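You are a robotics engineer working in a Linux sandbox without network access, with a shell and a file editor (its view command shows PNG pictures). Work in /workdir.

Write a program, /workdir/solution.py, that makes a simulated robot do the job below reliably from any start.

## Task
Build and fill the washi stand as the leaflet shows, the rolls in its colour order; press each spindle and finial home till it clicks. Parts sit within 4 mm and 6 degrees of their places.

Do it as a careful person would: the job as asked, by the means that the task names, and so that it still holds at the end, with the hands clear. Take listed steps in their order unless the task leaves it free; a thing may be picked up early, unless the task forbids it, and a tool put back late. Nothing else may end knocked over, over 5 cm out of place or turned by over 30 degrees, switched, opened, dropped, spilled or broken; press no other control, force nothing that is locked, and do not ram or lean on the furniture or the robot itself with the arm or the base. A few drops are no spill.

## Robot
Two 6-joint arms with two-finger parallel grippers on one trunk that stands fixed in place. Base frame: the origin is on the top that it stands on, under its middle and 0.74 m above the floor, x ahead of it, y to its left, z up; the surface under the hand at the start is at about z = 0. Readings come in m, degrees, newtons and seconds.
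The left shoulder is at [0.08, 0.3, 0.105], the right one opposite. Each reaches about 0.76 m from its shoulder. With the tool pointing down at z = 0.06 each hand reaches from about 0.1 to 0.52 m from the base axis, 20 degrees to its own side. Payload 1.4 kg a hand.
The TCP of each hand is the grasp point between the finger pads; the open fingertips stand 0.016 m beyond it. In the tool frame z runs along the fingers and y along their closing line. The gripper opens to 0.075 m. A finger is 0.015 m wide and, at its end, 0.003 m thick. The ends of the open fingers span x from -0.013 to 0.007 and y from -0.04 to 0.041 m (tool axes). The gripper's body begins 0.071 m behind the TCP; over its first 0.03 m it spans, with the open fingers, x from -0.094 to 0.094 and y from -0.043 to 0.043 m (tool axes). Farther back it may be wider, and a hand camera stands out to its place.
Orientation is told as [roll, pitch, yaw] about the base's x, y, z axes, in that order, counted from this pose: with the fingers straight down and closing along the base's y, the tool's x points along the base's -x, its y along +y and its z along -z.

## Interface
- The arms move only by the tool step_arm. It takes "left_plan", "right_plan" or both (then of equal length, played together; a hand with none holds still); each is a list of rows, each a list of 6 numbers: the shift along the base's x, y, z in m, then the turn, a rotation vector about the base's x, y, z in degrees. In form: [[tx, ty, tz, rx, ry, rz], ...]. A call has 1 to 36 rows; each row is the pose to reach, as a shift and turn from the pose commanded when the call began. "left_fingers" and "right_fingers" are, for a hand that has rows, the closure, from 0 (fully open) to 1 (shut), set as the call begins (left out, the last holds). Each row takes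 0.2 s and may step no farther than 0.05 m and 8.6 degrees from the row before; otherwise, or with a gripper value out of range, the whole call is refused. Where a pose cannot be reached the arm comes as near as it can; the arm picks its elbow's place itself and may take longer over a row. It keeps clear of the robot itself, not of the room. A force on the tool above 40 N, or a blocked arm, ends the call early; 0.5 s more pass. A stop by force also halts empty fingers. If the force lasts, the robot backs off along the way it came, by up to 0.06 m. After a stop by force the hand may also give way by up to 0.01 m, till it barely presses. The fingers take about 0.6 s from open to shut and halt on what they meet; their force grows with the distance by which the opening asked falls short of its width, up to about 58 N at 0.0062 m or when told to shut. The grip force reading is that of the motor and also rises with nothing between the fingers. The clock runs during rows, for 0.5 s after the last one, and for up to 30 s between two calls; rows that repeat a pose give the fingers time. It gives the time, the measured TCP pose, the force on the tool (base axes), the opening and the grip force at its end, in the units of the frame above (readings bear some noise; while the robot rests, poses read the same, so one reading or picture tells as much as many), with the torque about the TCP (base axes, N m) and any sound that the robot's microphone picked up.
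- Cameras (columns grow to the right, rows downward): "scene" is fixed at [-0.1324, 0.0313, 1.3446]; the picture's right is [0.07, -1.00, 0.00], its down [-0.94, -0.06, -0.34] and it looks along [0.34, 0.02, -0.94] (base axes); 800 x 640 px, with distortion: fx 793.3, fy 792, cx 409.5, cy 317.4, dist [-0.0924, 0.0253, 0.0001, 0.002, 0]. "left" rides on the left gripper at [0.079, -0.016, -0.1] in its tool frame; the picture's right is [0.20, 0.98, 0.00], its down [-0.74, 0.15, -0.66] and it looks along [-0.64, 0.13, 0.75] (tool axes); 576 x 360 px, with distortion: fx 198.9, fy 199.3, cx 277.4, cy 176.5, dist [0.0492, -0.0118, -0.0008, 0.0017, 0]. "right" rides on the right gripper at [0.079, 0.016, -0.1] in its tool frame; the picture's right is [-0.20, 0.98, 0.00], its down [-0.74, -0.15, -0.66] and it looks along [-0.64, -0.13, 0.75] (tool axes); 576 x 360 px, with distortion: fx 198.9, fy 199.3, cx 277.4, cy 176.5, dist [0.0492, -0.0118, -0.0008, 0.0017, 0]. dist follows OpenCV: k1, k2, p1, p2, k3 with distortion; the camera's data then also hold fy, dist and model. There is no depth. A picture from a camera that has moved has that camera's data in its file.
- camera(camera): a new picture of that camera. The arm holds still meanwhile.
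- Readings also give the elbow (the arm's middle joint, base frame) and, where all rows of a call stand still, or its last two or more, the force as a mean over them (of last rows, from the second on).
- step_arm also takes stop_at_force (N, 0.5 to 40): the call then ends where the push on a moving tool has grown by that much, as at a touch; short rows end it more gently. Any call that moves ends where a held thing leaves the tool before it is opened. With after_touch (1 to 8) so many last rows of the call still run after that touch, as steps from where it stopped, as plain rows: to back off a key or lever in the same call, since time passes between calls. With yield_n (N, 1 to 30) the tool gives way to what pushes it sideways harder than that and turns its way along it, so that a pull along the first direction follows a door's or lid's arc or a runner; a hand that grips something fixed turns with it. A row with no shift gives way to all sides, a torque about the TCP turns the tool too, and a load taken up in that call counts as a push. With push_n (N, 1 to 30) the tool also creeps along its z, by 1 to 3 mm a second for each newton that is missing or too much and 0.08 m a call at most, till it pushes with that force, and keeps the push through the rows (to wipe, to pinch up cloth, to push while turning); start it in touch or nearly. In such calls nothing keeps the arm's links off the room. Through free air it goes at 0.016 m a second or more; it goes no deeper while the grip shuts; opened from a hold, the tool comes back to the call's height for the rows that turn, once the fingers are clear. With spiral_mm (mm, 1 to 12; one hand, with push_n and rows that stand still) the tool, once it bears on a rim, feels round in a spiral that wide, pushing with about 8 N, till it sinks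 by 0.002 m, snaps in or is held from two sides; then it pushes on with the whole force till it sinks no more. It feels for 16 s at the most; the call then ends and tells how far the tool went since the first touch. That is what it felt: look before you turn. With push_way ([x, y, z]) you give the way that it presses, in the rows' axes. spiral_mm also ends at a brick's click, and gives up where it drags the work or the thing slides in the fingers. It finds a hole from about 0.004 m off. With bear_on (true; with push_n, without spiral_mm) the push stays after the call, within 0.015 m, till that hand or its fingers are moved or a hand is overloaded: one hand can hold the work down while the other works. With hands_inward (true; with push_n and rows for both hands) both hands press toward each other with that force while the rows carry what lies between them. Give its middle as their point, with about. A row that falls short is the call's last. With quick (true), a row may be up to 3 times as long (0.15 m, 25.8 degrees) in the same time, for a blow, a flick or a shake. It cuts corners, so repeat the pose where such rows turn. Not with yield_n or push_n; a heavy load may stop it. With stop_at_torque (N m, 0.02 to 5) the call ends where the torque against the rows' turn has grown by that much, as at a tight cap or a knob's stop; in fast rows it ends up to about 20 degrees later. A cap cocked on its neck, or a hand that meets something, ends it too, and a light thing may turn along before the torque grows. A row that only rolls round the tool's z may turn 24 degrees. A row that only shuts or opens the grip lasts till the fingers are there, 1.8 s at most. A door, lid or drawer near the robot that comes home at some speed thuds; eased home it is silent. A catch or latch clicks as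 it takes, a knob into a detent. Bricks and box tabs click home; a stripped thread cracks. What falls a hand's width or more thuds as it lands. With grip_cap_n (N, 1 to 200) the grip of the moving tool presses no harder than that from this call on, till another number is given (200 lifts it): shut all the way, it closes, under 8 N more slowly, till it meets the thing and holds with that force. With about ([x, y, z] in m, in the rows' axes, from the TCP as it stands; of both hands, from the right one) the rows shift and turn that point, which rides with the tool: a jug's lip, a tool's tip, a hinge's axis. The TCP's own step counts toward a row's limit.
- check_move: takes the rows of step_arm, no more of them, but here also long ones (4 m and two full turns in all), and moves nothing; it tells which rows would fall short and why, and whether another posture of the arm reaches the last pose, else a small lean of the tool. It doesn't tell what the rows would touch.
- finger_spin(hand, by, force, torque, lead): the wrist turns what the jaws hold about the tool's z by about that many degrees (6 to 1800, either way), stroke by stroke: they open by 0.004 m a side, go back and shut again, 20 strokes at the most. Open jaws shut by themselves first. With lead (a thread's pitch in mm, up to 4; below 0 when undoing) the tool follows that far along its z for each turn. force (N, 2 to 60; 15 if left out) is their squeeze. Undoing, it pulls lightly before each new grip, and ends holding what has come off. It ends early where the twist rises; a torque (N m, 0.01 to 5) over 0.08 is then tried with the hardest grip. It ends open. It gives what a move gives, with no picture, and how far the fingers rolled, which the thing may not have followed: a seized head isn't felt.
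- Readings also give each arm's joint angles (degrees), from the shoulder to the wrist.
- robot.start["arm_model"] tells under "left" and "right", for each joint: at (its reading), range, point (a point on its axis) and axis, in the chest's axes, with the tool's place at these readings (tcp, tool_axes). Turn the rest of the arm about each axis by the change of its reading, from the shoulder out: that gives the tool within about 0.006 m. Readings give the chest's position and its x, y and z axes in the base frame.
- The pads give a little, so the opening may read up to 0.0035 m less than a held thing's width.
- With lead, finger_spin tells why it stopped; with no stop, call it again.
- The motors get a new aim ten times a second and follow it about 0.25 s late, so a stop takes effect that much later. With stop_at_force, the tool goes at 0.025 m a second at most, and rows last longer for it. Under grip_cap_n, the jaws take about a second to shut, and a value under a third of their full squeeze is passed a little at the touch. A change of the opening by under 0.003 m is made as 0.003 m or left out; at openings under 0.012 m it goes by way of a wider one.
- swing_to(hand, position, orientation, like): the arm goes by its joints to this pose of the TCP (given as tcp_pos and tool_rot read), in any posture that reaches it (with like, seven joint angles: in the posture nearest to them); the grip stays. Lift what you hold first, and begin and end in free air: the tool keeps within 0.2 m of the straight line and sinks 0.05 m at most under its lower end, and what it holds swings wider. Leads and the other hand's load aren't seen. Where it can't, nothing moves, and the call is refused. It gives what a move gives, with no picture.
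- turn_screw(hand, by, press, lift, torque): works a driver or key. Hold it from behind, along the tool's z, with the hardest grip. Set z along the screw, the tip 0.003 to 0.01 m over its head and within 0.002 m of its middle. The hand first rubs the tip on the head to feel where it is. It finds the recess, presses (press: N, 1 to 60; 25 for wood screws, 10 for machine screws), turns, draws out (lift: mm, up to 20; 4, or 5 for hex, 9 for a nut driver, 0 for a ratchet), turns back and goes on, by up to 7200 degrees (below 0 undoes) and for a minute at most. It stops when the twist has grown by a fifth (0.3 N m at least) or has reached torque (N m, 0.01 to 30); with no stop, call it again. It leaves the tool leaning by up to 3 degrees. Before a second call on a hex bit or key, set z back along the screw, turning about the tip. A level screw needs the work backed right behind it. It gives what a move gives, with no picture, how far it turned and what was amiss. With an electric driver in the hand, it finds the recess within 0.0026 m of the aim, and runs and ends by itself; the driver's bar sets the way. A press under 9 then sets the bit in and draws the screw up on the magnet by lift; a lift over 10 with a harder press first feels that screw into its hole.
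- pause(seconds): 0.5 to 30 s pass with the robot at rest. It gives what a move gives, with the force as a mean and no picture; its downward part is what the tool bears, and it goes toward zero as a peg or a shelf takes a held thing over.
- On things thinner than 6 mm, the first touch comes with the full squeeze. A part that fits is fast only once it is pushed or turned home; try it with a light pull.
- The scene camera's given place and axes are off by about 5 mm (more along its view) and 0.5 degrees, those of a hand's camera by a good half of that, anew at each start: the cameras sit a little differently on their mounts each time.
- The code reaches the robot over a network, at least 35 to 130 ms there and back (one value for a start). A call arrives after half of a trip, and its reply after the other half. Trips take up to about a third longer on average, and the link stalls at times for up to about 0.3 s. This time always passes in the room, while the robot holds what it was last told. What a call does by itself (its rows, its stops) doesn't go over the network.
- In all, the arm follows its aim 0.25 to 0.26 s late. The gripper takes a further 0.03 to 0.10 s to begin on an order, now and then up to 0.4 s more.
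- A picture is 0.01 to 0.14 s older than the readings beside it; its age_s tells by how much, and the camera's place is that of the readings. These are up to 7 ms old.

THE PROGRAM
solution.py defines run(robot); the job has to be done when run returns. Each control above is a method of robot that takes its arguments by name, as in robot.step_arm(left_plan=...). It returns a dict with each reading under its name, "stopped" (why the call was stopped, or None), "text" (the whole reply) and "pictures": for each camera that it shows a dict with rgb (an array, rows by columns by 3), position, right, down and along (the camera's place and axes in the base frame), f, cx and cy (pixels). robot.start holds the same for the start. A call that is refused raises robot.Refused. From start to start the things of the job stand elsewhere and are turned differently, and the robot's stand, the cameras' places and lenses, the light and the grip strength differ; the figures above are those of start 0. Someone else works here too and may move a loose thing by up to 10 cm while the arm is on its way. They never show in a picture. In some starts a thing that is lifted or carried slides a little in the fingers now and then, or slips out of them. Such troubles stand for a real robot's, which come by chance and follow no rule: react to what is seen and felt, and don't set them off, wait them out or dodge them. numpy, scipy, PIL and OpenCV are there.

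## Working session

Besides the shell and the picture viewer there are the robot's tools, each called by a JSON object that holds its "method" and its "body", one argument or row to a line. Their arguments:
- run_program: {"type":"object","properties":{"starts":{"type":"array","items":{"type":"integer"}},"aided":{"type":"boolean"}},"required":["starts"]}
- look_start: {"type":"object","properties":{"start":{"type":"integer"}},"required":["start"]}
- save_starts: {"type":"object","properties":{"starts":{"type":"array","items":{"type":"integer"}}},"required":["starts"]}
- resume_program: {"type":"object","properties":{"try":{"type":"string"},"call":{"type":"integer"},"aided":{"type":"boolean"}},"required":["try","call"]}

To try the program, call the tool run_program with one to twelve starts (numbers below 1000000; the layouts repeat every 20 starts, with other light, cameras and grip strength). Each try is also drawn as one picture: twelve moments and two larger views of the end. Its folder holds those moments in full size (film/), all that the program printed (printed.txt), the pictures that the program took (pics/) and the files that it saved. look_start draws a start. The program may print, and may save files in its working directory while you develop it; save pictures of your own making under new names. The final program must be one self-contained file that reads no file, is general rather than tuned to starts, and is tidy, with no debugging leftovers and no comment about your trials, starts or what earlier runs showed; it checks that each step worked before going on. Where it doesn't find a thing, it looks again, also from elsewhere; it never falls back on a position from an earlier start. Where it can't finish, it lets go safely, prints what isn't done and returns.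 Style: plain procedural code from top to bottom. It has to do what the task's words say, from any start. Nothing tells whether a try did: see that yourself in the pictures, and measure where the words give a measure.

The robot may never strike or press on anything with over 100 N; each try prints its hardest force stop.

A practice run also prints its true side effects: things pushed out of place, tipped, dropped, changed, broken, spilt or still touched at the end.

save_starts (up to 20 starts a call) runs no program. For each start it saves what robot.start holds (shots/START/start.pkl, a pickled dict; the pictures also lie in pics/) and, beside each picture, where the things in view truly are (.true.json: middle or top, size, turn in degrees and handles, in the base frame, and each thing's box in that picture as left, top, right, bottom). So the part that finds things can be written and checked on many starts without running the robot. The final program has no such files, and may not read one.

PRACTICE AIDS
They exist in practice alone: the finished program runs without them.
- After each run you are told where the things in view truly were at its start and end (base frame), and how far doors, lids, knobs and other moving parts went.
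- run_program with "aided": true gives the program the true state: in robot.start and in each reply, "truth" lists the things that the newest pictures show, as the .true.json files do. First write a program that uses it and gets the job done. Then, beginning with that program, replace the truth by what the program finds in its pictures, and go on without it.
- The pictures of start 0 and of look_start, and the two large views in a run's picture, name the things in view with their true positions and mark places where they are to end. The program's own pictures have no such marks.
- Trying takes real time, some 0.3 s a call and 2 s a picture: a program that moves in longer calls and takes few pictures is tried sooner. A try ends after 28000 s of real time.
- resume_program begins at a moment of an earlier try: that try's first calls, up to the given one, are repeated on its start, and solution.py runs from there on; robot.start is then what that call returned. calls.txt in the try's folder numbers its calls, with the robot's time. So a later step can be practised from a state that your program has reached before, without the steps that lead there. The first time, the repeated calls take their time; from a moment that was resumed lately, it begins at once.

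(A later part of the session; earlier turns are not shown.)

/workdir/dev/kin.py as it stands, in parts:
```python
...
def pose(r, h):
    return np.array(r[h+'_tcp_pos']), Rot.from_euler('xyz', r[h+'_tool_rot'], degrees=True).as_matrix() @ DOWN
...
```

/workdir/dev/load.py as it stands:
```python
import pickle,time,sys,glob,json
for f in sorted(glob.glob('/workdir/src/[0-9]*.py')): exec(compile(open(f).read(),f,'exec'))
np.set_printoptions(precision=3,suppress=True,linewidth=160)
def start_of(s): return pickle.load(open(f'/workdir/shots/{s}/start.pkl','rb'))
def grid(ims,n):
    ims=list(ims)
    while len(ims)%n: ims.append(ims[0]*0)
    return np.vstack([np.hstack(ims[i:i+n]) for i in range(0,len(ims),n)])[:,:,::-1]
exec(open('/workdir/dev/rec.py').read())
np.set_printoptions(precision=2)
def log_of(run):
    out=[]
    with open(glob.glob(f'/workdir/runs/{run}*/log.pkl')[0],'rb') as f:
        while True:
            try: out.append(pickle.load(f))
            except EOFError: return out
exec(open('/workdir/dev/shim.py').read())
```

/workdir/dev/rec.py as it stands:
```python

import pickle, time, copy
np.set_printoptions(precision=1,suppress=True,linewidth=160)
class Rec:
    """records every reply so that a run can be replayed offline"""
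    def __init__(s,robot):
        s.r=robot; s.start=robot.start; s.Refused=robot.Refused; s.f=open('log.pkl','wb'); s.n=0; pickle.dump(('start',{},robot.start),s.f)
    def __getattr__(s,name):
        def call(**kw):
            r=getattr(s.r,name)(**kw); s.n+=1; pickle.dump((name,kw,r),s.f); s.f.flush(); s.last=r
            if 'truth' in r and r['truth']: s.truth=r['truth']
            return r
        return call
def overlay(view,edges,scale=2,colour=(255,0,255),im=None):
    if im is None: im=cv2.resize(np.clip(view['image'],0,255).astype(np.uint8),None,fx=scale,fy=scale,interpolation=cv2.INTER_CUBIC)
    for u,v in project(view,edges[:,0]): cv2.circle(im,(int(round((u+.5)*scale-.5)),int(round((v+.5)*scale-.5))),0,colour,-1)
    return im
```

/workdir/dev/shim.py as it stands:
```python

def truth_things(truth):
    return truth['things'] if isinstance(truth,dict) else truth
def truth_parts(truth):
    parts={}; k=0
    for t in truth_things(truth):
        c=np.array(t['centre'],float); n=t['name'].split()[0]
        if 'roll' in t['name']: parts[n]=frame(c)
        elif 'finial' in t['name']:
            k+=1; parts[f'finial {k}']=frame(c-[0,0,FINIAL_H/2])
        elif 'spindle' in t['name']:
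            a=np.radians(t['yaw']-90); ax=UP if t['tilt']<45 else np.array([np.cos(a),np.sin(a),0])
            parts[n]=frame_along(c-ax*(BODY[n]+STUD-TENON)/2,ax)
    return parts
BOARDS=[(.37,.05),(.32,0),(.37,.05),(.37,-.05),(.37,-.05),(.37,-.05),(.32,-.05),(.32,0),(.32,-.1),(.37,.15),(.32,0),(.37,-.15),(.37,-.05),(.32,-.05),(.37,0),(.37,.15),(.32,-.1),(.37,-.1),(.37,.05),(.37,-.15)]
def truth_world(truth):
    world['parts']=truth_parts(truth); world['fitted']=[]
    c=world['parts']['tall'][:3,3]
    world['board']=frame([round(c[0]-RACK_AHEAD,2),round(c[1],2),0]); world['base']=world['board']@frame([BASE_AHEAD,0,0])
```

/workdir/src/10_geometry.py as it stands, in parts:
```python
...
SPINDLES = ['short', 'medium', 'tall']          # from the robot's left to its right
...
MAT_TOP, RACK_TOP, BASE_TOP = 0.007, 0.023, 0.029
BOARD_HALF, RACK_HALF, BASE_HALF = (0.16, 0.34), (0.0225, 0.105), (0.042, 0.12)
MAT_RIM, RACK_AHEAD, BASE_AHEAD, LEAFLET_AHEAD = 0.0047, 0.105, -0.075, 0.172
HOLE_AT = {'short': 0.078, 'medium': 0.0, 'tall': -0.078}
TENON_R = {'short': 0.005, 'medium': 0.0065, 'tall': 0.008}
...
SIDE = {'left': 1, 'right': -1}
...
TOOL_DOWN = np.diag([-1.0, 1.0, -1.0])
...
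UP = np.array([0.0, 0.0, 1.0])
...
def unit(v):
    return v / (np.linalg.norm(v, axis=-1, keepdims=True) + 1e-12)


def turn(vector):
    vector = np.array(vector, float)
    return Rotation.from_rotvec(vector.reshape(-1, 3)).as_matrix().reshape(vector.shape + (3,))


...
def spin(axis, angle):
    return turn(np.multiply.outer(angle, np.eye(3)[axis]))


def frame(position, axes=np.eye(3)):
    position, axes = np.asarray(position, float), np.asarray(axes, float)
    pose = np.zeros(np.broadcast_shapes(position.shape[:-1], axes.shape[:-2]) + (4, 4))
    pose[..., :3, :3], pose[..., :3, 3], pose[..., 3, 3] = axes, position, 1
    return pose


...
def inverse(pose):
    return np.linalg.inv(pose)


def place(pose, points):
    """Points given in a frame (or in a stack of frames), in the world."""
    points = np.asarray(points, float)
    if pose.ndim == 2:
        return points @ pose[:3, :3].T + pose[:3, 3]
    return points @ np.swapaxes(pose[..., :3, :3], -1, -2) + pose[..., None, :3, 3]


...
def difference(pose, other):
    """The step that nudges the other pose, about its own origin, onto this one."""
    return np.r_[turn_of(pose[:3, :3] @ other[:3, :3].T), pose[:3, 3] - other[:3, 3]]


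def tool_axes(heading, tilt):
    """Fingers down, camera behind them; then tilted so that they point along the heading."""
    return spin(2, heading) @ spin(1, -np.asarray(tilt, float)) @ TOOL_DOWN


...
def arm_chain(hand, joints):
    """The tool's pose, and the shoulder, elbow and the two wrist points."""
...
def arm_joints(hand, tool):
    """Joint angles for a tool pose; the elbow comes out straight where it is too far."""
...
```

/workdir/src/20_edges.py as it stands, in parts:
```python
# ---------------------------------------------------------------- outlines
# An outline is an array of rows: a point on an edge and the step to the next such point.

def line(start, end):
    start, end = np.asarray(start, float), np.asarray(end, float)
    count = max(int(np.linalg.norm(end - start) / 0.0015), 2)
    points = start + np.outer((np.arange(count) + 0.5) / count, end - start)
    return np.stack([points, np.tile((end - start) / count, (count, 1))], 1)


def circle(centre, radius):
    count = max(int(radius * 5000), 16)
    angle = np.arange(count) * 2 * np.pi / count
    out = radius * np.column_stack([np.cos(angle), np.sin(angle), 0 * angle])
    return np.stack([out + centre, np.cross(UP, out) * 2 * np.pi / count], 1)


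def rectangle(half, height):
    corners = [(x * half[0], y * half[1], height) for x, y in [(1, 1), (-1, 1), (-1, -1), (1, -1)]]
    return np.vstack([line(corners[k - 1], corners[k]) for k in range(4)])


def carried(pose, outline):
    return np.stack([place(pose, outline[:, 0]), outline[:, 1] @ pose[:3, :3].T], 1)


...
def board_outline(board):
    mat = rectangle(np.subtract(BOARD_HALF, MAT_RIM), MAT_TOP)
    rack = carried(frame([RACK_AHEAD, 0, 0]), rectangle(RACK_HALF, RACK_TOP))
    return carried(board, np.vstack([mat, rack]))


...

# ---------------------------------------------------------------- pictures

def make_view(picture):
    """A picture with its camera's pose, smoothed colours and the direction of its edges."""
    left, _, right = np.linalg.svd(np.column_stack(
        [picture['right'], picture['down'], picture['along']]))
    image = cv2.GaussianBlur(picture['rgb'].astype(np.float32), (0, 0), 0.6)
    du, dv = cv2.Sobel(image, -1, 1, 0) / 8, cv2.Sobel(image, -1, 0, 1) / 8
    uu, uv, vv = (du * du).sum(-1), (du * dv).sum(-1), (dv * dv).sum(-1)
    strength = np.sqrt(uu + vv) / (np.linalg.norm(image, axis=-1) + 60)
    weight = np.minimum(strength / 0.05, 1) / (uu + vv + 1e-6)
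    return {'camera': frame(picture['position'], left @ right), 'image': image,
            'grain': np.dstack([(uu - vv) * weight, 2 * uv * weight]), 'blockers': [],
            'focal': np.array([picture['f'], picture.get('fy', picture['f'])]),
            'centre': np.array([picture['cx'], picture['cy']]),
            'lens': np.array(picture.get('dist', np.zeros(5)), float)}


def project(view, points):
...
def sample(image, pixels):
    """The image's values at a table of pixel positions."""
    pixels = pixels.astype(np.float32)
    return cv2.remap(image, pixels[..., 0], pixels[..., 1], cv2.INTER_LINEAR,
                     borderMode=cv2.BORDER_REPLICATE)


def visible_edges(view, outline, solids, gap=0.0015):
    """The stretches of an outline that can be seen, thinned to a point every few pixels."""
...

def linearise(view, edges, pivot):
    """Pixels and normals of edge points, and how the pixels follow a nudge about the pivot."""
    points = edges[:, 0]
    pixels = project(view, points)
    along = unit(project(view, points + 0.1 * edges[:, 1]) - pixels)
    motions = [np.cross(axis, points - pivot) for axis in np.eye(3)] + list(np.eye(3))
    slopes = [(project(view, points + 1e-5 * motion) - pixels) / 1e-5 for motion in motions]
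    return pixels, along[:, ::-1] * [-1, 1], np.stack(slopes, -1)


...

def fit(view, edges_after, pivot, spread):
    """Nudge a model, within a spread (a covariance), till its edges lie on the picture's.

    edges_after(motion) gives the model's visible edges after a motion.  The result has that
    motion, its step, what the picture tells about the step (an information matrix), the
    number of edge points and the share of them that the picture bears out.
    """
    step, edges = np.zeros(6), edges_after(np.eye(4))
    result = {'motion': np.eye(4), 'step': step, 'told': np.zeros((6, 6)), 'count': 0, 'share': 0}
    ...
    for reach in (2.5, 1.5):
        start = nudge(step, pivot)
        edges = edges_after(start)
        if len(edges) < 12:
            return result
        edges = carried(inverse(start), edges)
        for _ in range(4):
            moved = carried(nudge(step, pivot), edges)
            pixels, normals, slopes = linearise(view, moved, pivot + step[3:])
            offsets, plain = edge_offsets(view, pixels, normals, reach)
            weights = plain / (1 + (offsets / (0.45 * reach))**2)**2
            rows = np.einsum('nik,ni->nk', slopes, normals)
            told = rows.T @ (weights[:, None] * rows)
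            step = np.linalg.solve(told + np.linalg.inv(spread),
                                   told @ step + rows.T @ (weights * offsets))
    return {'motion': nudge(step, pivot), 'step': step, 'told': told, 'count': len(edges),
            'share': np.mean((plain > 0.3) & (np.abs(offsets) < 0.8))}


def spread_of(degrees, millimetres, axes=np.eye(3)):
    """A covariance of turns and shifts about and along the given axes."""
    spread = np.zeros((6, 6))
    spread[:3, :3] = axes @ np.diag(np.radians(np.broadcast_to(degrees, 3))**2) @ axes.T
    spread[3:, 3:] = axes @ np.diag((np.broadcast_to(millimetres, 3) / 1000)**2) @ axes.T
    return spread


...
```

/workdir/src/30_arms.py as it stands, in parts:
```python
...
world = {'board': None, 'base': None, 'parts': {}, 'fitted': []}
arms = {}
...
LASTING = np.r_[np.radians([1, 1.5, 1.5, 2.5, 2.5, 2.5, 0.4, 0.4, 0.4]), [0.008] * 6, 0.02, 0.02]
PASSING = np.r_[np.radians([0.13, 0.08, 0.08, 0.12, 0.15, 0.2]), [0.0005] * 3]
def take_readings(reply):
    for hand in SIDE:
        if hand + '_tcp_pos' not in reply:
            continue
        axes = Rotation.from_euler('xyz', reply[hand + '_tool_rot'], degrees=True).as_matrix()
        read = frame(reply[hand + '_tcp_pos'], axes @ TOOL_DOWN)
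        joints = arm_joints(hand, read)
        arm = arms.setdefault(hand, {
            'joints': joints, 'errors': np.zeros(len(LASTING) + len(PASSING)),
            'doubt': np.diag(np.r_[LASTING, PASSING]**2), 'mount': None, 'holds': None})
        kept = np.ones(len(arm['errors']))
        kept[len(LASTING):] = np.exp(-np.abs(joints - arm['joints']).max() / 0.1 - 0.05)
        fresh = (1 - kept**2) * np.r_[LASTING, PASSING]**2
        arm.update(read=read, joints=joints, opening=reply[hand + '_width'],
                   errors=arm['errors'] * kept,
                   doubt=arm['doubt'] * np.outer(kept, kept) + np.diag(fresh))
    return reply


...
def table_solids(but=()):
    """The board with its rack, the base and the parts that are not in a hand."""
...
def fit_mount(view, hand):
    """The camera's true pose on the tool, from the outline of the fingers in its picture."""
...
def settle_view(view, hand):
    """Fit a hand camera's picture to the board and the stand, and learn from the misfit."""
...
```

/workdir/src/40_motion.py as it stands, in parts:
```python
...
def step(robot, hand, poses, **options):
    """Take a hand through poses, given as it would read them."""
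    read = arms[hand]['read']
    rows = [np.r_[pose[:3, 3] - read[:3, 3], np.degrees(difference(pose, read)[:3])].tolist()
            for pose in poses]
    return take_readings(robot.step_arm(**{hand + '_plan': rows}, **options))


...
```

View /workdir/v/a.png

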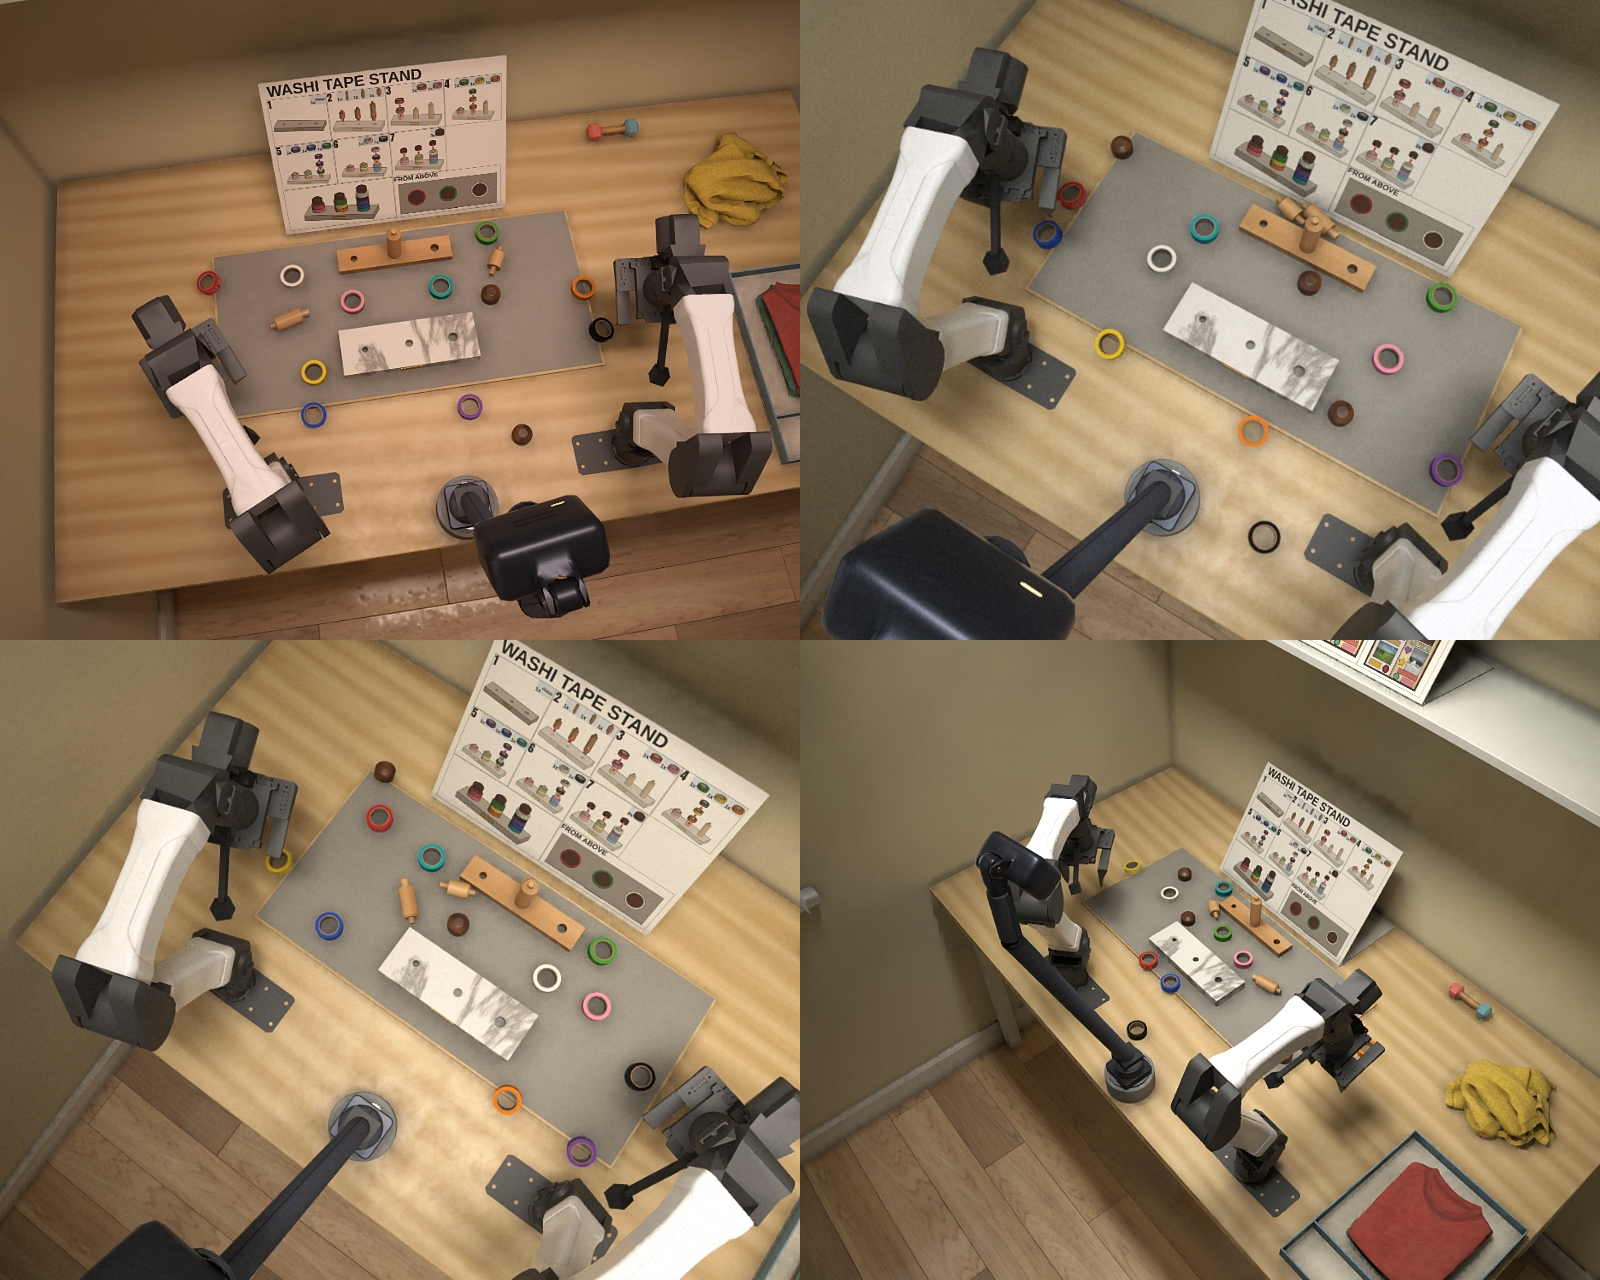

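View /workdir/v/b.png

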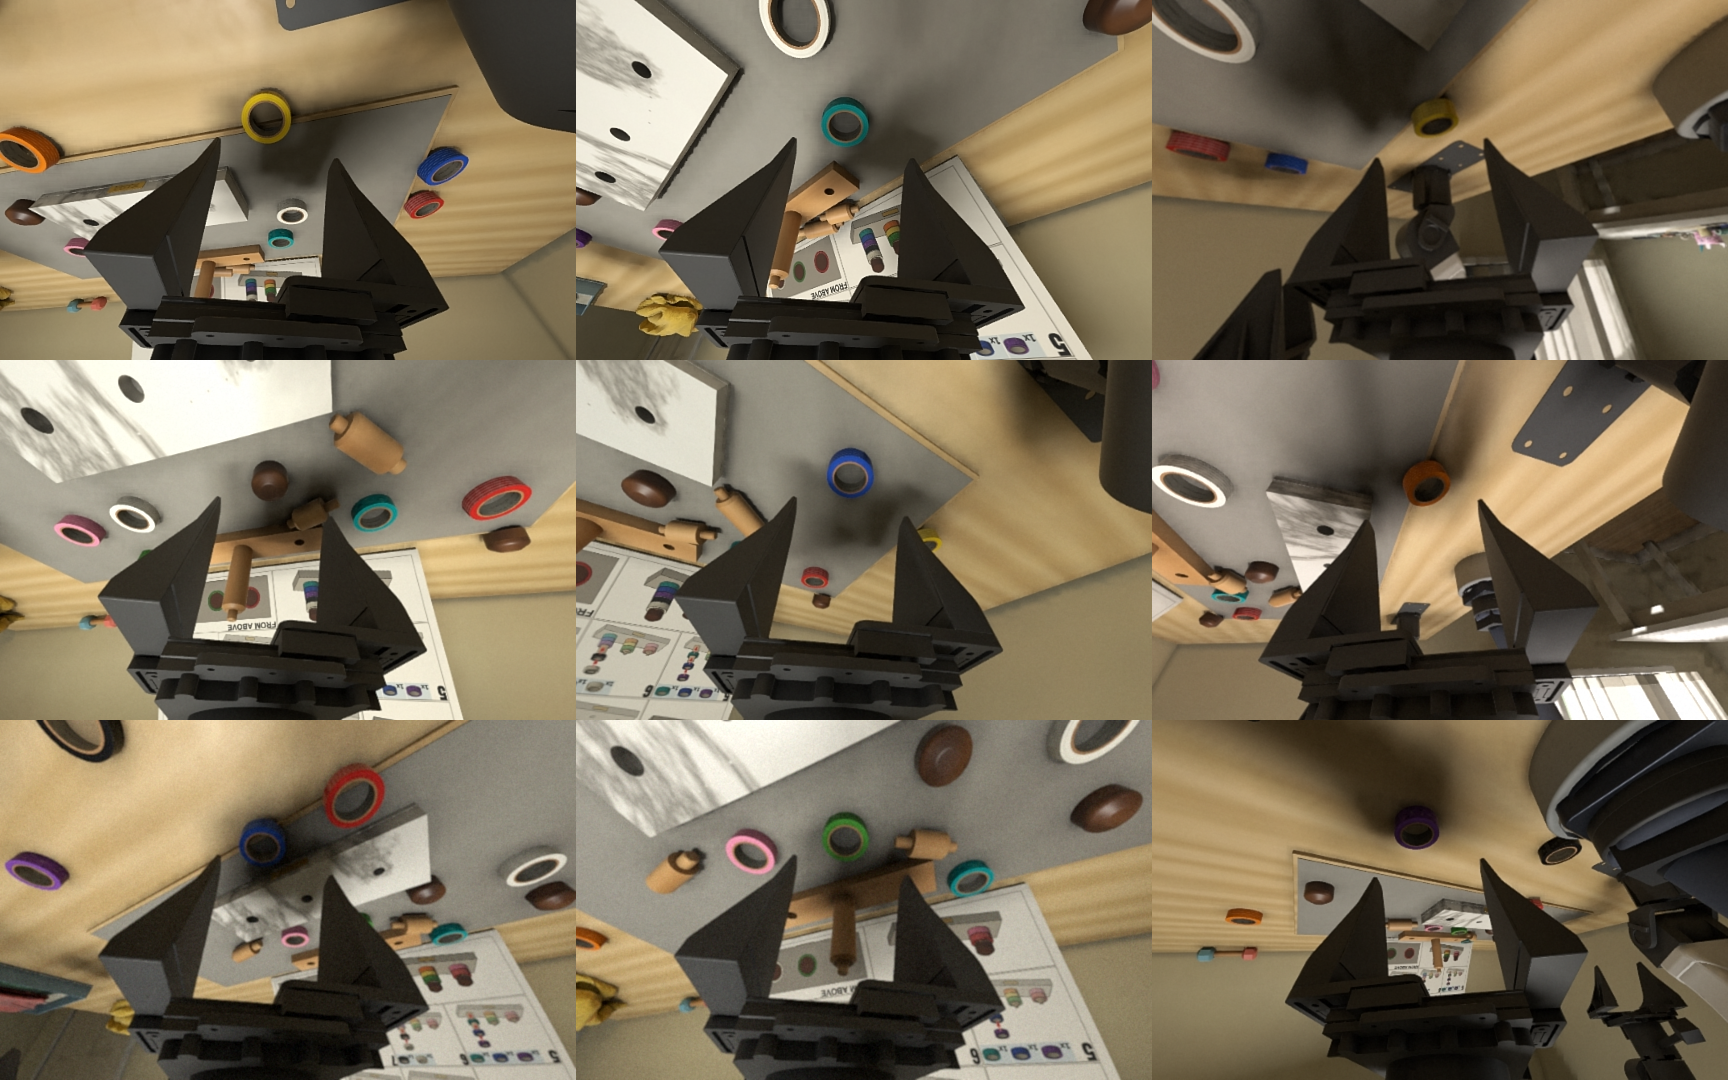

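```bash
cd /workdir; python3 - <<'E'
p='src/20_edges.py'; s=open(p).read()
def rep(a,b):
    global s
    assert a in s, a
    s=s.replace(a,b)
rep('''# An outline is an array of rows: a point on an edge and the step to the next such point.

def line(start, end):''','''# An outline is an array of rows: a point on an edge, the step to the next such point and,
# where wood borders on the grey mat, the way into the wood.

def line(start, end, wood=np.zeros(3)):''')
rep('''    return np.stack([points, np.tile((end - start) / count, (count, 1))], 1)''','''    return np.stack(np.broadcast_arrays(points, (end - start) / count, wood), 1)''')
rep('''np.cross(UP, out) * 2 * np.pi / count], 1)''','''np.cross(UP, out) * 2 * np.pi / count, 0 * out], 1)''')
rep('''def rectangle(half, height):
    corners = [(x * half[0], y * half[1], height) for x, y in [(1, 1), (-1, 1), (-1, -1), (1, -1)]]
    return np.vstack([line(corners[k - 1], corners[k]) for k in range(4)])''','''def rectangle(half, height, wood_inside=0):
    corners = np.array([(1, 1, 1), (-1, 1, 1), (-1, -1, 1), (1, -1, 1)]) * [*half, height]
    return np.vstack([line(a, b, wood_inside * np.cross(UP, unit(b - a)))
                      for a, b in zip(corners, np.roll(corners, -1, 0))])''')
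rep('''    return np.stack([place(pose, outline[:, 0]), outline[:, 1] @ pose[:3, :3].T], 1)''','''    return outline @ pose[:3, :3].T + np.outer([1, 0, 0], pose[:3, 3])''')
rep('''    mat = rectangle(np.subtract(BOARD_HALF, MAT_RIM), MAT_TOP)
    rack = carried(frame([RACK_AHEAD, 0, 0]), rectangle(RACK_HALF, RACK_TOP))
    return carried(board, np.vstack([mat, rack]))''','''    mat = rectangle(np.subtract(BOARD_HALF, MAT_RIM), MAT_TOP, -1)
    rack = np.vstack([rectangle(RACK_HALF, height, 1) for height in (MAT_TOP, RACK_TOP)])
    return carried(board, np.vstack([mat, carried(frame([RACK_AHEAD, 0, 0]), rack)]))''')
rep('''    strength = np.sqrt(uu + vv) / (np.linalg.norm(image, axis=-1) + 60)
    weight = np.minimum(strength / 0.05, 1) / (uu + vv + 1e-6)
''','''    level = np.linalg.norm(image, axis=-1) + 60
    weight = np.minimum(np.sqrt(uu + vv) / level / 0.05, 1) / (uu + vv + 1e-6)
    warming = np.dstack([du @ WARMTH / level, dv @ WARMTH / level])
    warming /= np.maximum(np.linalg.norm(warming, axis=-1, keepdims=True), 0.04)
''')
rep('''            'grain': np.dstack([(uu - vv) * weight, 2 * uv * weight]), 'blockers': [],''','''            'grain': np.dstack([(uu - vv) * weight, 2 * uv * weight, warming]), 'blockers': [],''')
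rep('''def make_view(picture):''','''WARMTH = np.array([1, 0.2, -1.2], np.float32)


def make_view(picture):''')
a=s.index('def linearise'); b=s.index('def fit(view')
s=s[:a]+'''def as_seen(view, edges):
    """Pixels and normals of edge points, and on which side of each the wood is, if any."""
    pixels = project(view, edges[:, 0])
    normals = unit(project(view, edges[:, 0] + 0.1 * edges[:, 1]) - pixels)[:, ::-1] * [-1, 1]
    into_wood = project(view, edges[:, 0] + 0.001 * edges[:, 2]) - pixels
    return pixels, normals, np.sign((into_wood * normals).sum(1).round(6))


def grain_wanted(normals, wood):
    """What the picture's grain should be at edge points."""
    doubled = np.column_stack([normals[:, 0]**2 - normals[:, 1]**2, 2 * normals.prod(1)])
    return np.hstack([doubled * (wood == 0)[:, None], normals * wood[:, None]]).astype(np.float32)


def pixel_slopes(view, points, pivot):
    """How the points' pixels follow a nudge about the pivot."""
    motions = [np.cross(axis, points - pivot) for axis in np.eye(3)] + list(np.eye(3))
    return np.stack([project(view, points + 1e-5 * motion) - project(view, points)
                     for motion in motions], -1) / 1e-5


def edge_offsets(view, pixels, normals, wood, reach):
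    """How far along each normal the picture has an edge, and how plain that edge is."""
    steps = np.arange(-reach - 1, reach + 1.01, 0.5)
    across = pixels[:, None] + steps[:, None] * normals[:, None]
    along = normals[:, None, ::-1] * [1, -1]
    colours = sum(sample(view['image'], across + k * along) for k in (-1, 0, 1)) / 3
    rise = colours[:, 2:] - colours[:, :-2]
    change = np.where(wood[:, None] == 0, np.linalg.norm(rise, axis=-1), rise @ WARMTH * wood[:, None])
    change /= np.linalg.norm(colours, axis=-1).mean(1, keepdims=True) + 60
    inner = change[:, 1:-1]
    peaks = (inner >= change[:, :-2]) & (inner >= change[:, 2:])
    merit = peaks * np.minimum(inner, 0.12) * np.exp(-(steps[2:-2] / (0.85 * reach))**2)
    best, rows = merit.argmax(1), np.arange(len(pixels))
    before, top, after = (change[rows, best + k] for k in range(3))
    between = 0.25 * np.clip((before - after) / np.minimum(before - 2 * top + after, -1e-9), -1, 1)
    return steps[best + 2] + between, np.clip((top * peaks.any(1) - 0.015) / 0.04, 0, 1)


def rough_fit(view, edges, pivot, spread):
    """Search the nudges within the spread for the one that lays most edges on the picture's."""
    edges = edges[::len(edges) // 300 + 1]
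    pixels, normals, wood = as_seen(view, edges)
    wanted = grain_wanted(normals, wood).ravel() / len(edges)
    slopes = pixel_slopes(view, edges[:, 0], pivot) @ np.linalg.cholesky(spread)
    span = np.sqrt((slopes**2).sum((1, 2)).mean())
    chance = np.random.default_rng(0)
    tries = np.vstack([np.zeros(6), 1.2 * chance.normal(size=(int(min(100 * span**1.5, 8000)), 6))])
    for stage in range(int(np.clip(span, 4, 9))):
        blur = np.clip(span * 0.25 * 0.7**stage, 0.7, 4)
        grain = cv2.GaussianBlur(view['grain'], (0, 0), blur) * np.hypot(1, 0.6 * blur)
        moved = pixels + (tries @ slopes.reshape(-1, 6).T).reshape(len(tries), -1, 2)
        merit = sample(grain, moved).reshape(len(tries), -1) @ wanted - 0.002 * (tries**2).sum(1)
        best = tries[np.argsort(-merit)[:20]]
        # New tries scatter least in the directions that shift the picture most.
        stiffness = np.einsum('nik,nil->kl', slopes, slopes) / len(edges) / blur**2 + 3 * np.eye(6)
        scatter = chance.multivariate_normal(np.zeros(6), np.linalg.inv(stiffness), 600)
        tries = np.vstack([best, np.repeat(best, 30, 0) + scatter * chance.random((600, 1))])
    return np.linalg.cholesky(spread) @ best[0]


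'''+s[b:]
rep('''            pixels, normals, slopes = linearise(view, moved, pivot + step[3:])
            offsets, plain = edge_offsets(view, pixels, normals, reach)
''','''            pixels, normals, wood = as_seen(view, moved)
            offsets, plain = edge_offsets(view, pixels, normals, wood, reach)
''')
rep('''np.einsum('nik,ni->nk', slopes, normals)''','''np.einsum('nik,ni->nk', pixel_slopes(view, moved[:, 0], pivot + step[3:]), normals)''')
open(p,'w').write(s)
E
cat > dev/t2.py <<'E'
exec(open('/workdir/dev/load.py').read())
def replay(run):
    L=log_of(run); arms.clear(); take_readings(L[0][2]); truth_world(L[0][2]['truth'])
    for n,k,r in L[1:]:
        if n!='camera': take_readings(r); continue
        yield k['camera'],r['pictures'][k['camera']]
if __name__=='__main__':
  for s in sys.argv[1:]:
    for cam,pic in replay(f'006_start{s}'):
        if cam=='scene': continue
        v=make_view(pic); a=arms[cam]
        if a['mount'] is None:
            a['mount'],sh=fit_mount(v,cam); print(s,cam,'mount',round(sh,2)); continue
        keep=copy.deepcopy(a)
        a['errors']*=0; a['doubt']=np.diag(np.r_[LASTING,PASSING]**2)
        t=time.time(); f=settle_view(dict(v),cam); t=time.time()-t
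        a.update(keep)
        settle_view(v,cam); r=v['result']; d=difference(f['tool'],v['tool'])
        print(f" n {r['count']:4d} share {r['share']:.2f} step {np.degrees(np.linalg.norm(r['step'][:3])):.2f}d {np.linalg.norm(r['step'][3:])*1000:.1f}mm | fresh {f['result']['share']:.2f} diff {np.degrees(np.linalg.norm(d[:3])):.2f}d {np.linalg.norm(d[3:])*1000:.1f}mm {t:.2f}s")
E
python3 dev/t2.py 20 29
```

```text
20 left mount 0.99
 n  578 share 0.92 step 1.98d 2.6mm | fresh 0.92 diff 0.00d 0.0mm 0.26s
 n  669 share 0.94 step 0.37d 2.0mm | fresh 0.94 diff 0.01d 0.1mm 0.14s
 n  607 share 0.88 step 0.40d 1.3mm | fresh 0.88 diff 0.03d 0.1mm 0.13s
 n  707 share 0.91 step 0.79d 3.7mm | fresh 0.91 diff 0.02d 0.1mm 0.14s
 n  110 share 0.99 step 0.72d 5.1mm | fresh 0.98 diff 0.62d 3.1mm 0.08s
 n  516 share 0.90 step 0.44d 2.1mm | fresh 0.89 diff 0.22d 1.0mm 0.14s
 n  494 share 0.91 step 0.30d 1.3mm | fresh 0.91 diff 0.05d 0.1mm 0.13s
 n  595 share 0.82 step 0.45d 2.9mm | fresh 0.82 diff 0.05d 0.2mm 0.13s
 n  439 share 0.92 step 0.53d 2.1mm | fresh 0.92 diff 0.02d 0.0mm 0.13s
 n  411 share 0.81 step 0.43d 1.5mm | fresh 0.81 diff 0.07d 0.1mm 0.13s
 n  314 share 0.85 step 0.85d 3.6mm | fresh 0.70 diff 1.31d 11.8mm 0.16s
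 n  151 share 0.93 step 0.59d 2.2mm | fresh 0.96 diff 0.76d 1.3mm 0.10s
 n  361 share 0.93 step 0.80d 2.1mm | fresh 0.94 diff 0.19d 0.8mm 0.11s
20 right mount 1.0
 n  612 share 0.80 step 3.48d 5.5mm | fresh 0.80 diff 0.00d 0.0mm 0.20s
 n  506 share 0.86 step 0.22d 3.6mm | fresh 0.87 diff 0.05d 0.2mm 0.13s
 n  573 share 0.81 step 0.24d 2.8mm | fresh 0.82 diff 0.06d 0.1mm 0.14s
 n  499 share 0.82 step 0.21d 1.6mm | fresh 0.82 diff 0.05d 0.2mm 0.14s
 n  315 share 0.91 step 0.53d 5.4mm | fresh 0.91 diff 0.12d 0.6mm 0.10s
 n  320 share 0.94 step 0.28d 0.6mm | fresh 0.95 diff 0.24d 1.2mm 0.14s
 n  555 share 0.79 step 0.58d 3.3mm | fresh 0.79 diff 0.09d 0.3mm 0.21s
 n  453 share 0.89 step 0.70d 2.9mm | fresh 0.87 diff 0.05d 0.1mm 0.14s
 n  289 share 0.88 step 0.72d 3.4mm | fresh 0.98 diff 0.69d 2.2mm 0.14s
 n  477 share 0.85 step 0.82d 3.8mm | fresh 0.93 diff 0.53d 1.1mm 0.13s
 n  284 share 0.87 step 1.12d 5.1mm | fresh 0.87 diff 0.19d 0.5mm 0.13s
 n  101 share 0.93 step 0.96d 4.2mm | fresh 0.97 diff 0.74d 3.1mm 0.09s
29 left mount 1.0
 n  540 share 0.87 step 2.39d 5.0mm | fresh 0.87 diff 0.00d 0.0mm 0.15s
 n  658 share 0.92 step 0.34d 3.1mm | fresh 0.92 diff 0.02d 0.1mm 0.15s
 n  550 share 0.86 step 0.81d 2.5mm | fresh 0.85 diff 0.04d 0.2mm 0.16s
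 n  584 share 0.82 step 0.55d 0.8mm | fresh 0.80 diff 0.06d 0.2mm 0.25s
 n  175 share 0.98 step 1.07d 5.9mm | fresh 0.94 diff 0.79d 5.1mm 0.11s
 n  446 share 0.87 step 0.40d 1.0mm | fresh 0.89 diff 0.11d 0.4mm 0.18s
 n  614 share 0.86 step 0.45d 0.6mm | fresh 0.86 diff 0.11d 0.3mm 0.18s
 n  517 share 0.91 step 0.23d 0.6mm | fresh 0.91 diff 0.16d 0.5mm 0.16s
 n  472 share 0.84 step 0.28d 1.4mm | fresh 0.84 diff 0.03d 0.2mm 0.18s
 n  542 share 0.93 step 0.49d 2.2mm | fresh 0.93 diff 0.04d 0.1mm 0.14s
 n  529 share 0.83 step 0.42d 1.4mm | fresh 0.83 diff 0.05d 0.1mm 0.14s
 n  380 share 0.89 step 0.71d 2.1mm | fresh 0.89 diff 0.07d 0.2mm 0.25s
 n  115 share 0.94 step 0.43d 3.0mm | fresh 0.98 diff 2.06d 7.0mm 0.08s
29 right mount 0.99
 n  579 share 0.83 step 2.51d 9.6mm | fresh 0.83 diff 0.00d 0.0mm 0.17s
 n  596 share 0.90 step 0.23d 1.4mm | fresh 0.91 diff 0.05d 0.1mm 0.14s
 n  561 share 0.76 step 0.33d 1.7mm | fresh 0.78 diff 0.06d 0.2mm 0.19s
 n  551 share 0.90 step 0.28d 1.8mm | fresh 0.90 diff 0.05d 0.2mm 0.14s
 n  283 share 0.94 step 0.31d 1.5mm | fresh 0.93 diff 0.04d 0.3mm 0.11s
 n  484 share 0.93 step 0.14d 1.5mm | fresh 0.92 diff 0.05d 0.4mm 0.13s
 n  585 share 0.84 step 0.14d 0.8mm | fresh 0.84 diff 0.04d 0.2mm 0.15s
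 n  374 share 0.92 step 0.18d 1.8mm | fresh 0.92 diff 0.07d 0.2mm 0.11s
 n  279 share 0.98 step 0.24d 1.4mm | fresh 0.98 diff 0.07d 0.1mm 0.13s
 n  331 share 0.94 step 0.38d 1.8mm | fresh 0.94 diff 0.06d 0.4mm 0.24s
```

```bash
cd /workdir; cat > /tmp/a.py <<'E'
exec(open('/workdir/dev/t2.py').read().split("if __name__")[0])
D={}
for s in (20,21,27,29):
    given={}; out=[]
    for cam,pic in replay(f'006_start{s}'):
        if cam=='scene': continue
        v=make_view(pic); a=arms[cam]
        g=inverse(a['read'])@v['camera']
        if a['mount'] is None:
            p0=log_of(f'006_start{s}')[0][2]
            R=Rotation.from_euler('xyz',p0[cam+'_tool_rot'],degrees=True).as_matrix()@TOOL_DOWN
            given[cam]=inverse(frame(p0[cam+'_tcp_pos'],R))@make_view(p0['pictures'][cam])['camera']
            a['mount'],sh=fit_mount(v,cam); continue
        read=v['camera']@inverse(given[cam])
        out.append(np.linalg.norm(read[:3,3]-a['read'][:3,3])*1000)
        a['doubt']=np.diag(np.r_[LASTING,PASSING]**2)*0.3
        settle_view(v,cam); r=v['result']
        D.setdefault((s,cam),[]).append(dict(q=arm_joints(cam,read),tool=v['tool'],told=r['told'],share=r['share'],count=r['count']))
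    print(s,np.round(out,1))
pickle.dump(D,open('/tmp/D.pkl','wb'))
E
python3 /tmp/a.py
```

```text
20 [0.5 0.5 0.6 0.7 1.4 0.5 0.6 0.2 1.1 0.8 0.9 0.3 0.4 0.6 0.8 0.5 0.8 0.2 0.6 0.3 1.1 0.6 0.2 0.7 0.3]
21 [0.7 0.5 0.5 0.5 0.5 0.3 0.2 0.8 0.5 0.6 0.2 0.4 0.5 0.8 0.6 0.9 1.  0.6 0.7 0.5 0.6 0.2 0.4 0.7]
27 [0.8 0.3 0.6 0.5 0.4 0.8 0.4 0.3 0.3 0.3 0.5 0.7 0.4 0.5 0.4 0.6 0.5 0.9 0.6 0.4 1.5 0.6 0.6 0.1]
29 [0.5 0.5 0.2 0.6 0.8 0.9 0.7 0.3 0.6 0.6 0.9 0.9 0.2 1.1 0.5 0.5 0.3 0.8 0.6 0.3 0.8 1.  0.4]
```

```bash
cd /workdir; cat > /tmp/b.py <<'E'
exec(open('/workdir/dev/load.py').read())
from scipy.optimize import least_squares
D=pickle.load(open('/tmp/D.pkl','rb'))
def torques(hand,q):
    tool,pts=arm_chain(hand,q)
    # gravity torque about each joint axis, rough masses
    coms=[(0.5*(pts[0]+pts[1]),1.5,1),(0.5*(pts[1]+pts[2]),1.0,2),(0.5*(pts[2]+pts[3]),0.45,3),(pts[3]+0.03*tool[:3,2],0.4,4),(place(tool,[-0.035,0,-0.09]),0.6,5)]
    n=spin(2,q[0])[:,1]; link=(spin(2,q[0])@spin(1,q[1]+q[2]+q[3]))
    axes=[UP,n,n,n,-link[:,0],tool[:3,2]]; org=[pts[0],pts[0],pts[1],pts[2],pts[3],pts[3]]
    return np.array([sum(np.cross(c-org[j],[0,0,-9.8*m])@axes[j] for c,m,k in coms if k>=j) for j in range(6)])
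def model(hand,q,x,terms,dq):
    z=x[:6].copy(); k=15; T=torques(hand,q)
    if 'sag' in terms: z[1:5]+=x[k:k+4]*(T[1:5]-[4,3,0.3,0])/np.array([3,2,1,1])
    k+=4
    if 'lash' in terms: z[1:]+=x[k:k+5]*np.tanh(T[1:]/0.05)
    k+=5
    if 'scale' in terms: z+=x[k:k+6]*(q-[0,0.3,1.6,1.1,0,0])
    k+=6
    if 'dir' in terms: z+=x[k:k+6]*np.sign(dq)
    k+=6
    if 'sin' in terms: z+=x[k:k+6]*np.sin(2*q)+x[k+6:k+12]*np.cos(2*q)
    return frame(x[12:15])@arm_chain(hand,q+z)[0]@frame(x[9:12],turn(x[6:9]))
prior=np.r_[LASTING[:15],[0.02]*4,[0.01]*5,[0.02]*6,[0.01]*6,[0.01]*12]
for terms in [(),('sag',),('lash',),('scale',),('dir',),('sin',),('sag','lash'),('sag','lash','dir'),('sag','lash','dir','scale')]:
    line_=[]; xs=[]
    for (s,h),V in D.items():
        Ws=[np.linalg.cholesky(np.linalg.inv(np.linalg.inv(v['told']+1e2*np.eye(6))*2+spread_of(0.08,0.4))).T for v in V]
        dqs=[v['q']-p['q'] for v,p in zip(V,[{'q':arm_joints(h,frame([0.22,0.35*SIDE[h],0.15],tool_axes(0,0.3)))}]+V)]
        def res(x): return np.r_[np.concatenate([W@difference(model(h,v['q'],x*prior,terms,dq),v['tool']) for v,W,dq in zip(V,Ws,dqs)]),x]
        r=least_squares(res,np.zeros(len(prior)),method='lm',max_nfev=200)
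        line_.append(np.sqrt(np.mean(r.fun[:-len(prior)]**2))); xs.append(r.x*prior)
    print(terms,np.round(line_,2))
    if len(terms)>=3: print(np.degrees(np.array(xs)[:,15:36]))
E
python3 /tmp/b.py
```

```text
() [3.72 2.8  1.82 2.16 2.75 2.37 1.89 1.25]
('sag',) [3.6  2.56 1.59 2.03 2.34 2.18 1.82 1.01]
('lash',) [3.7  2.8  1.76 2.03 2.66 2.36 1.86 1.23]
('scale',) [3.52 2.68 1.61 2.06 2.38 2.07 1.85 1.01]
('dir',) [3.45 2.57 1.41 1.86 2.27 2.27 1.83 1.06]
('sin',) [3.16 2.39 1.44 1.69 2.28 1.98 1.67 0.91]
('sag', 'lash') [3.6  2.53 1.52 1.96 2.31 2.18 1.75 0.89]
('sag', 'lash', 'dir') [3.28 1.92 1.27 1.82 2.04 2.15 1.69 0.79]
[[ 0.21  1.57 -0.85 -2.45 -0.06 -0.02  0.08 -0.11  0.04  0.    0.    0.    0.    0.    0.    0.01 -0.36 -0.19  0.19 -0.08 -0.22]
 [-0.54  2.67  0.26  0.78  0.11 -0.39  0.2   0.33 -0.01  0.    0.    0.    0.    0.    0.   -0.02  0.47 -0.06 -0.16 -0.01  0.03]
 [ 0.15  0.73 -0.94 -1.32 -0.12 -0.27  0.18  0.14  0.01  0.    0.    0.    0.    0.    0.   -0.02  0.27  0.15 -0.16  0.03 -0.07]
 [ 0.01  0.43 -0.47 -0.23  0.01 -0.09  0.26  0.1   0.05  0.    0.    0.    0.    0.    0.   -0.02  0.25  0.12 -0.14 -0.05 -0.07]
 [ 0.28  0.34  0.7  -0.77 -0.03 -0.15  0.15  0.19  0.12  0.    0.    0.    0.    0.    0.   -0.03  0.29  0.12  0.03 -0.08  0.01]
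 [ 0.24 -0.65  0.89  0.44 -0.06  0.07  0.13  0.09 -0.03  0.    0.    0.    0.    0.    0.   -0.01  0.01  0.03  0.02  0.09  0.01]
 [-0.08 -1.4   0.13 -2.03  0.    0.15  0.25  0.21  0.07  0.    0.    0.    0.    0.    0.   -0.03 -0.03 -0.03  0.07 -0.07 -0.04]
 [ 0.14  0.52 -0.24 -1.86 -0.02 -0.06 -0.11  0.22  0.07  0.    0.    0.    0.    0.    0.   -0.05  0.06  0.04  0.01 -0.06 -0.02]]
('sag', 'lash', 'dir', 'scale') [2.86 1.83 1.17 1.66 1.92 1.82 1.62 0.7 ]
[[ 2.87 -0.23  0.8  -1.63 -0.45  0.43  0.11  0.12  0.07  0.11 -7.35 -0.46  2.41  2.87 -0.21 -0.02 -0.27 -0.    0.18 -0.08 -0.13]
 [-0.    2.18  0.99  0.12  0.02 -0.19  0.17  0.27 -0.02  0.27 -1.41 -0.    0.79 -0.8   0.24 -0.06  0.45 -0.06 -0.14 -0.02 -0.  ]
 [ 0.73  0.39 -1.03 -0.74 -0.21 -0.24  0.2   0.32  0.02  0.03 -1.54 -0.05 -0.12  1.39  0.27 -0.07  0.26  0.15 -0.16 -0.02 -0.16]
 [-0.81  0.75  0.41 -0.73  0.14  0.07  0.41  0.06  0.08  0.14  2.18  0.    1.65 -0.77  0.28 -0.04  0.25  0.17 -0.12 -0.06 -0.17]
 [-0.26  1.    0.21 -0.42  0.03 -0.24  0.21  0.37  0.1   0.23  1.93  0.44 -0.19  1.81  0.25 -0.09  0.22  0.01  0.01 -0.11 -0.05]
 [ 0.36 -0.3   1.36  0.06 -0.1   0.25  0.07  0.03 -0.05 -0.08 -0.92 -1.21  1.02 -0.85  0.03  0.03 -0.11  0.17 -0.06  0.05 -0.02]
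 [ 0.05 -1.18  0.12 -0.87 -0.02  0.16  0.29  0.43  0.07  0.21  0.12  0.37  0.48  1.36  0.06 -0.06 -0.05 -0.07  0.06 -0.11 -0.06]
 [ 0.14  0.66 -0.1  -0.68 -0.04 -0.12 -0.09  0.26  0.08  0.15  0.27  0.2   0.04  1.57 -0.05 -0.06  0.07  0.05  0.04 -0.08 -0.03]]
```

```bash
cd /workdir; cat > /tmp/a.py <<'E'
exec(open('/workdir/dev/t2.py').read().split("if __name__")[0])
names=['mat+x','mat-x','mat y','mat z','rack+x','rack-x','rack y','rack z','rackfoot z','base+x','base-x','base y','holes y']
def groups():
    B=world['board']; out=[]
    def side(half,z,wood,off,pre):
        c=np.array([(1,1,1),(-1,1,1),(-1,-1,1),(1,-1,1)])*[*half,z]
        for a,b in zip(c,np.roll(c,-1,0)):
            inw=np.cross(UP,unit(b-a)); d={}
            if abs(inw[0])>.5: d[pre+('+x' if inw[0]<0 else '-x')]=-inw
            else: d[pre+' y']=-inw
            if pre!='base': d[pre+' z' if z!=MAT_TOP or pre=='mat' else 'rackfoot z']=UP
            out.append((carried(B@frame([off,0,0]),line(a,b,wood*inw)),d))
    side(np.subtract(BOARD_HALF,MAT_RIM),MAT_TOP,-1,0,'mat'); side(RACK_HALF,RACK_TOP,1,RACK_AHEAD,'rack'); side(RACK_HALF,MAT_TOP,1,RACK_AHEAD,'rack'); side(BASE_HALF,BASE_TOP,0,BASE_AHEAD,'base')
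    for s in SPINDLES: out.append((carried(world['base'],circle([0,HOLE_AT[s],BASE_TOP],TENON_R[s]+.0002)),{'holes y':np.array([0,np.sign(HOLE_AT[s]),0])}))
    return out
for s in (20,21,27,29):
    H=np.eye(len(names))*1e4; g=np.zeros(len(names)); ims=[]
    for cam,pic in replay(f'006_start{s}'):
        if cam=='scene': continue
        v=make_view(pic); a=arms[cam]
        if a['mount'] is None: a['mount'],sh=fit_mount(v,cam); continue
        a['doubt']=np.diag(np.r_[LASTING,PASSING]**2)*0.3
        settle_view(v,cam); A=[];b=[];W=[]; E=[]
        for o,d in groups():
            e=visible_edges(v,o,table_solids())
            if len(e)<2: continue
            E.append(e)
            px,n,w=as_seen(v,e); off,pl=edge_offsets(v,px,n,w,2.0); J=np.einsum('nik,ni->nk',pixel_slopes(v,e[:,0],v['tool'][:3,3]),n)
            G=np.zeros((len(e),len(names)))
            for k,dv in d.items(): G[:,names.index(k)]=J[:,3:]@dv
            A.append(np.hstack([J,G])); b.append(off); W.append(pl/(1+(off/0.8)**2)**2)
        A=np.vstack(A);b=np.concatenate(b);W=np.concatenate(W); N=A.T@(W[:,None]*A); r=A.T@(W*b)
        K=N[6:,:6]@np.linalg.inv(N[:6,:6]+1e2*np.eye(6)); H+=N[6:,6:]-K@N[:6,6:]; g+=r[6:]-K@r[:6]
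        ims.append(overlay(v,np.vstack(E)))
    fix=np.zeros(len(names)); fix[names.index('base y')]=1e12; d=np.zeros(len(names)); d[names.index('base+x')]=1; d[names.index('base-x')]=-1
    H+=np.diag(fix)
    print(s,dict(zip(names,(np.linalg.solve(H,g)*1000).round(2).tolist())))
    if s==20: cv2.imwrite('v/a.png',grid([ims[i] for i in (3,7,10,19)],2))
E
python3 /tmp/a.py
```

```text
20 {'mat+x': -0.26, 'mat-x': -0.26, 'mat y': 0.03, 'mat z': -0.19, 'rack+x': -0.6, 'rack-x': -0.13, 'rack y': -0.05, 'rack z': -0.09, 'rackfoot z': 0.75, 'base+x': -0.14, 'base-x': -0.04, 'base y': -0.0, 'holes y': 0.01}
21 {'mat+x': -0.35, 'mat-x': -0.27, 'mat y': 0.23, 'mat z': -0.09, 'rack+x': -0.38, 'rack-x': -0.36, 'rack y': 0.14, 'rack z': -0.12, 'rackfoot z': 0.99, 'base+x': -0.12, 'base-x': -0.09, 'base y': -0.0, 'holes y': -0.04}
27 {'mat+x': 0.47, 'mat-x': -0.16, 'mat y': 0.61, 'mat z': -0.28, 'rack+x': -0.52, 'rack-x': -0.14, 'rack y': 0.12, 'rack z': 0.1, 'rackfoot z': 0.98, 'base+x': -0.09, 'base-x': -0.02, 'base y': -0.0, 'holes y': 0.01}
29 {'mat+x': -0.67, 'mat-x': -0.17, 'mat y': -0.08, 'mat z': 0.03, 'rack+x': -0.88, 'rack-x': -0.06, 'rack y': 0.25, 'rack z': 0.0, 'rackfoot z': 1.08, 'base+x': -0.05, 'base-x': -0.01, 'base y': -0.0, 'holes y': -0.01}
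```

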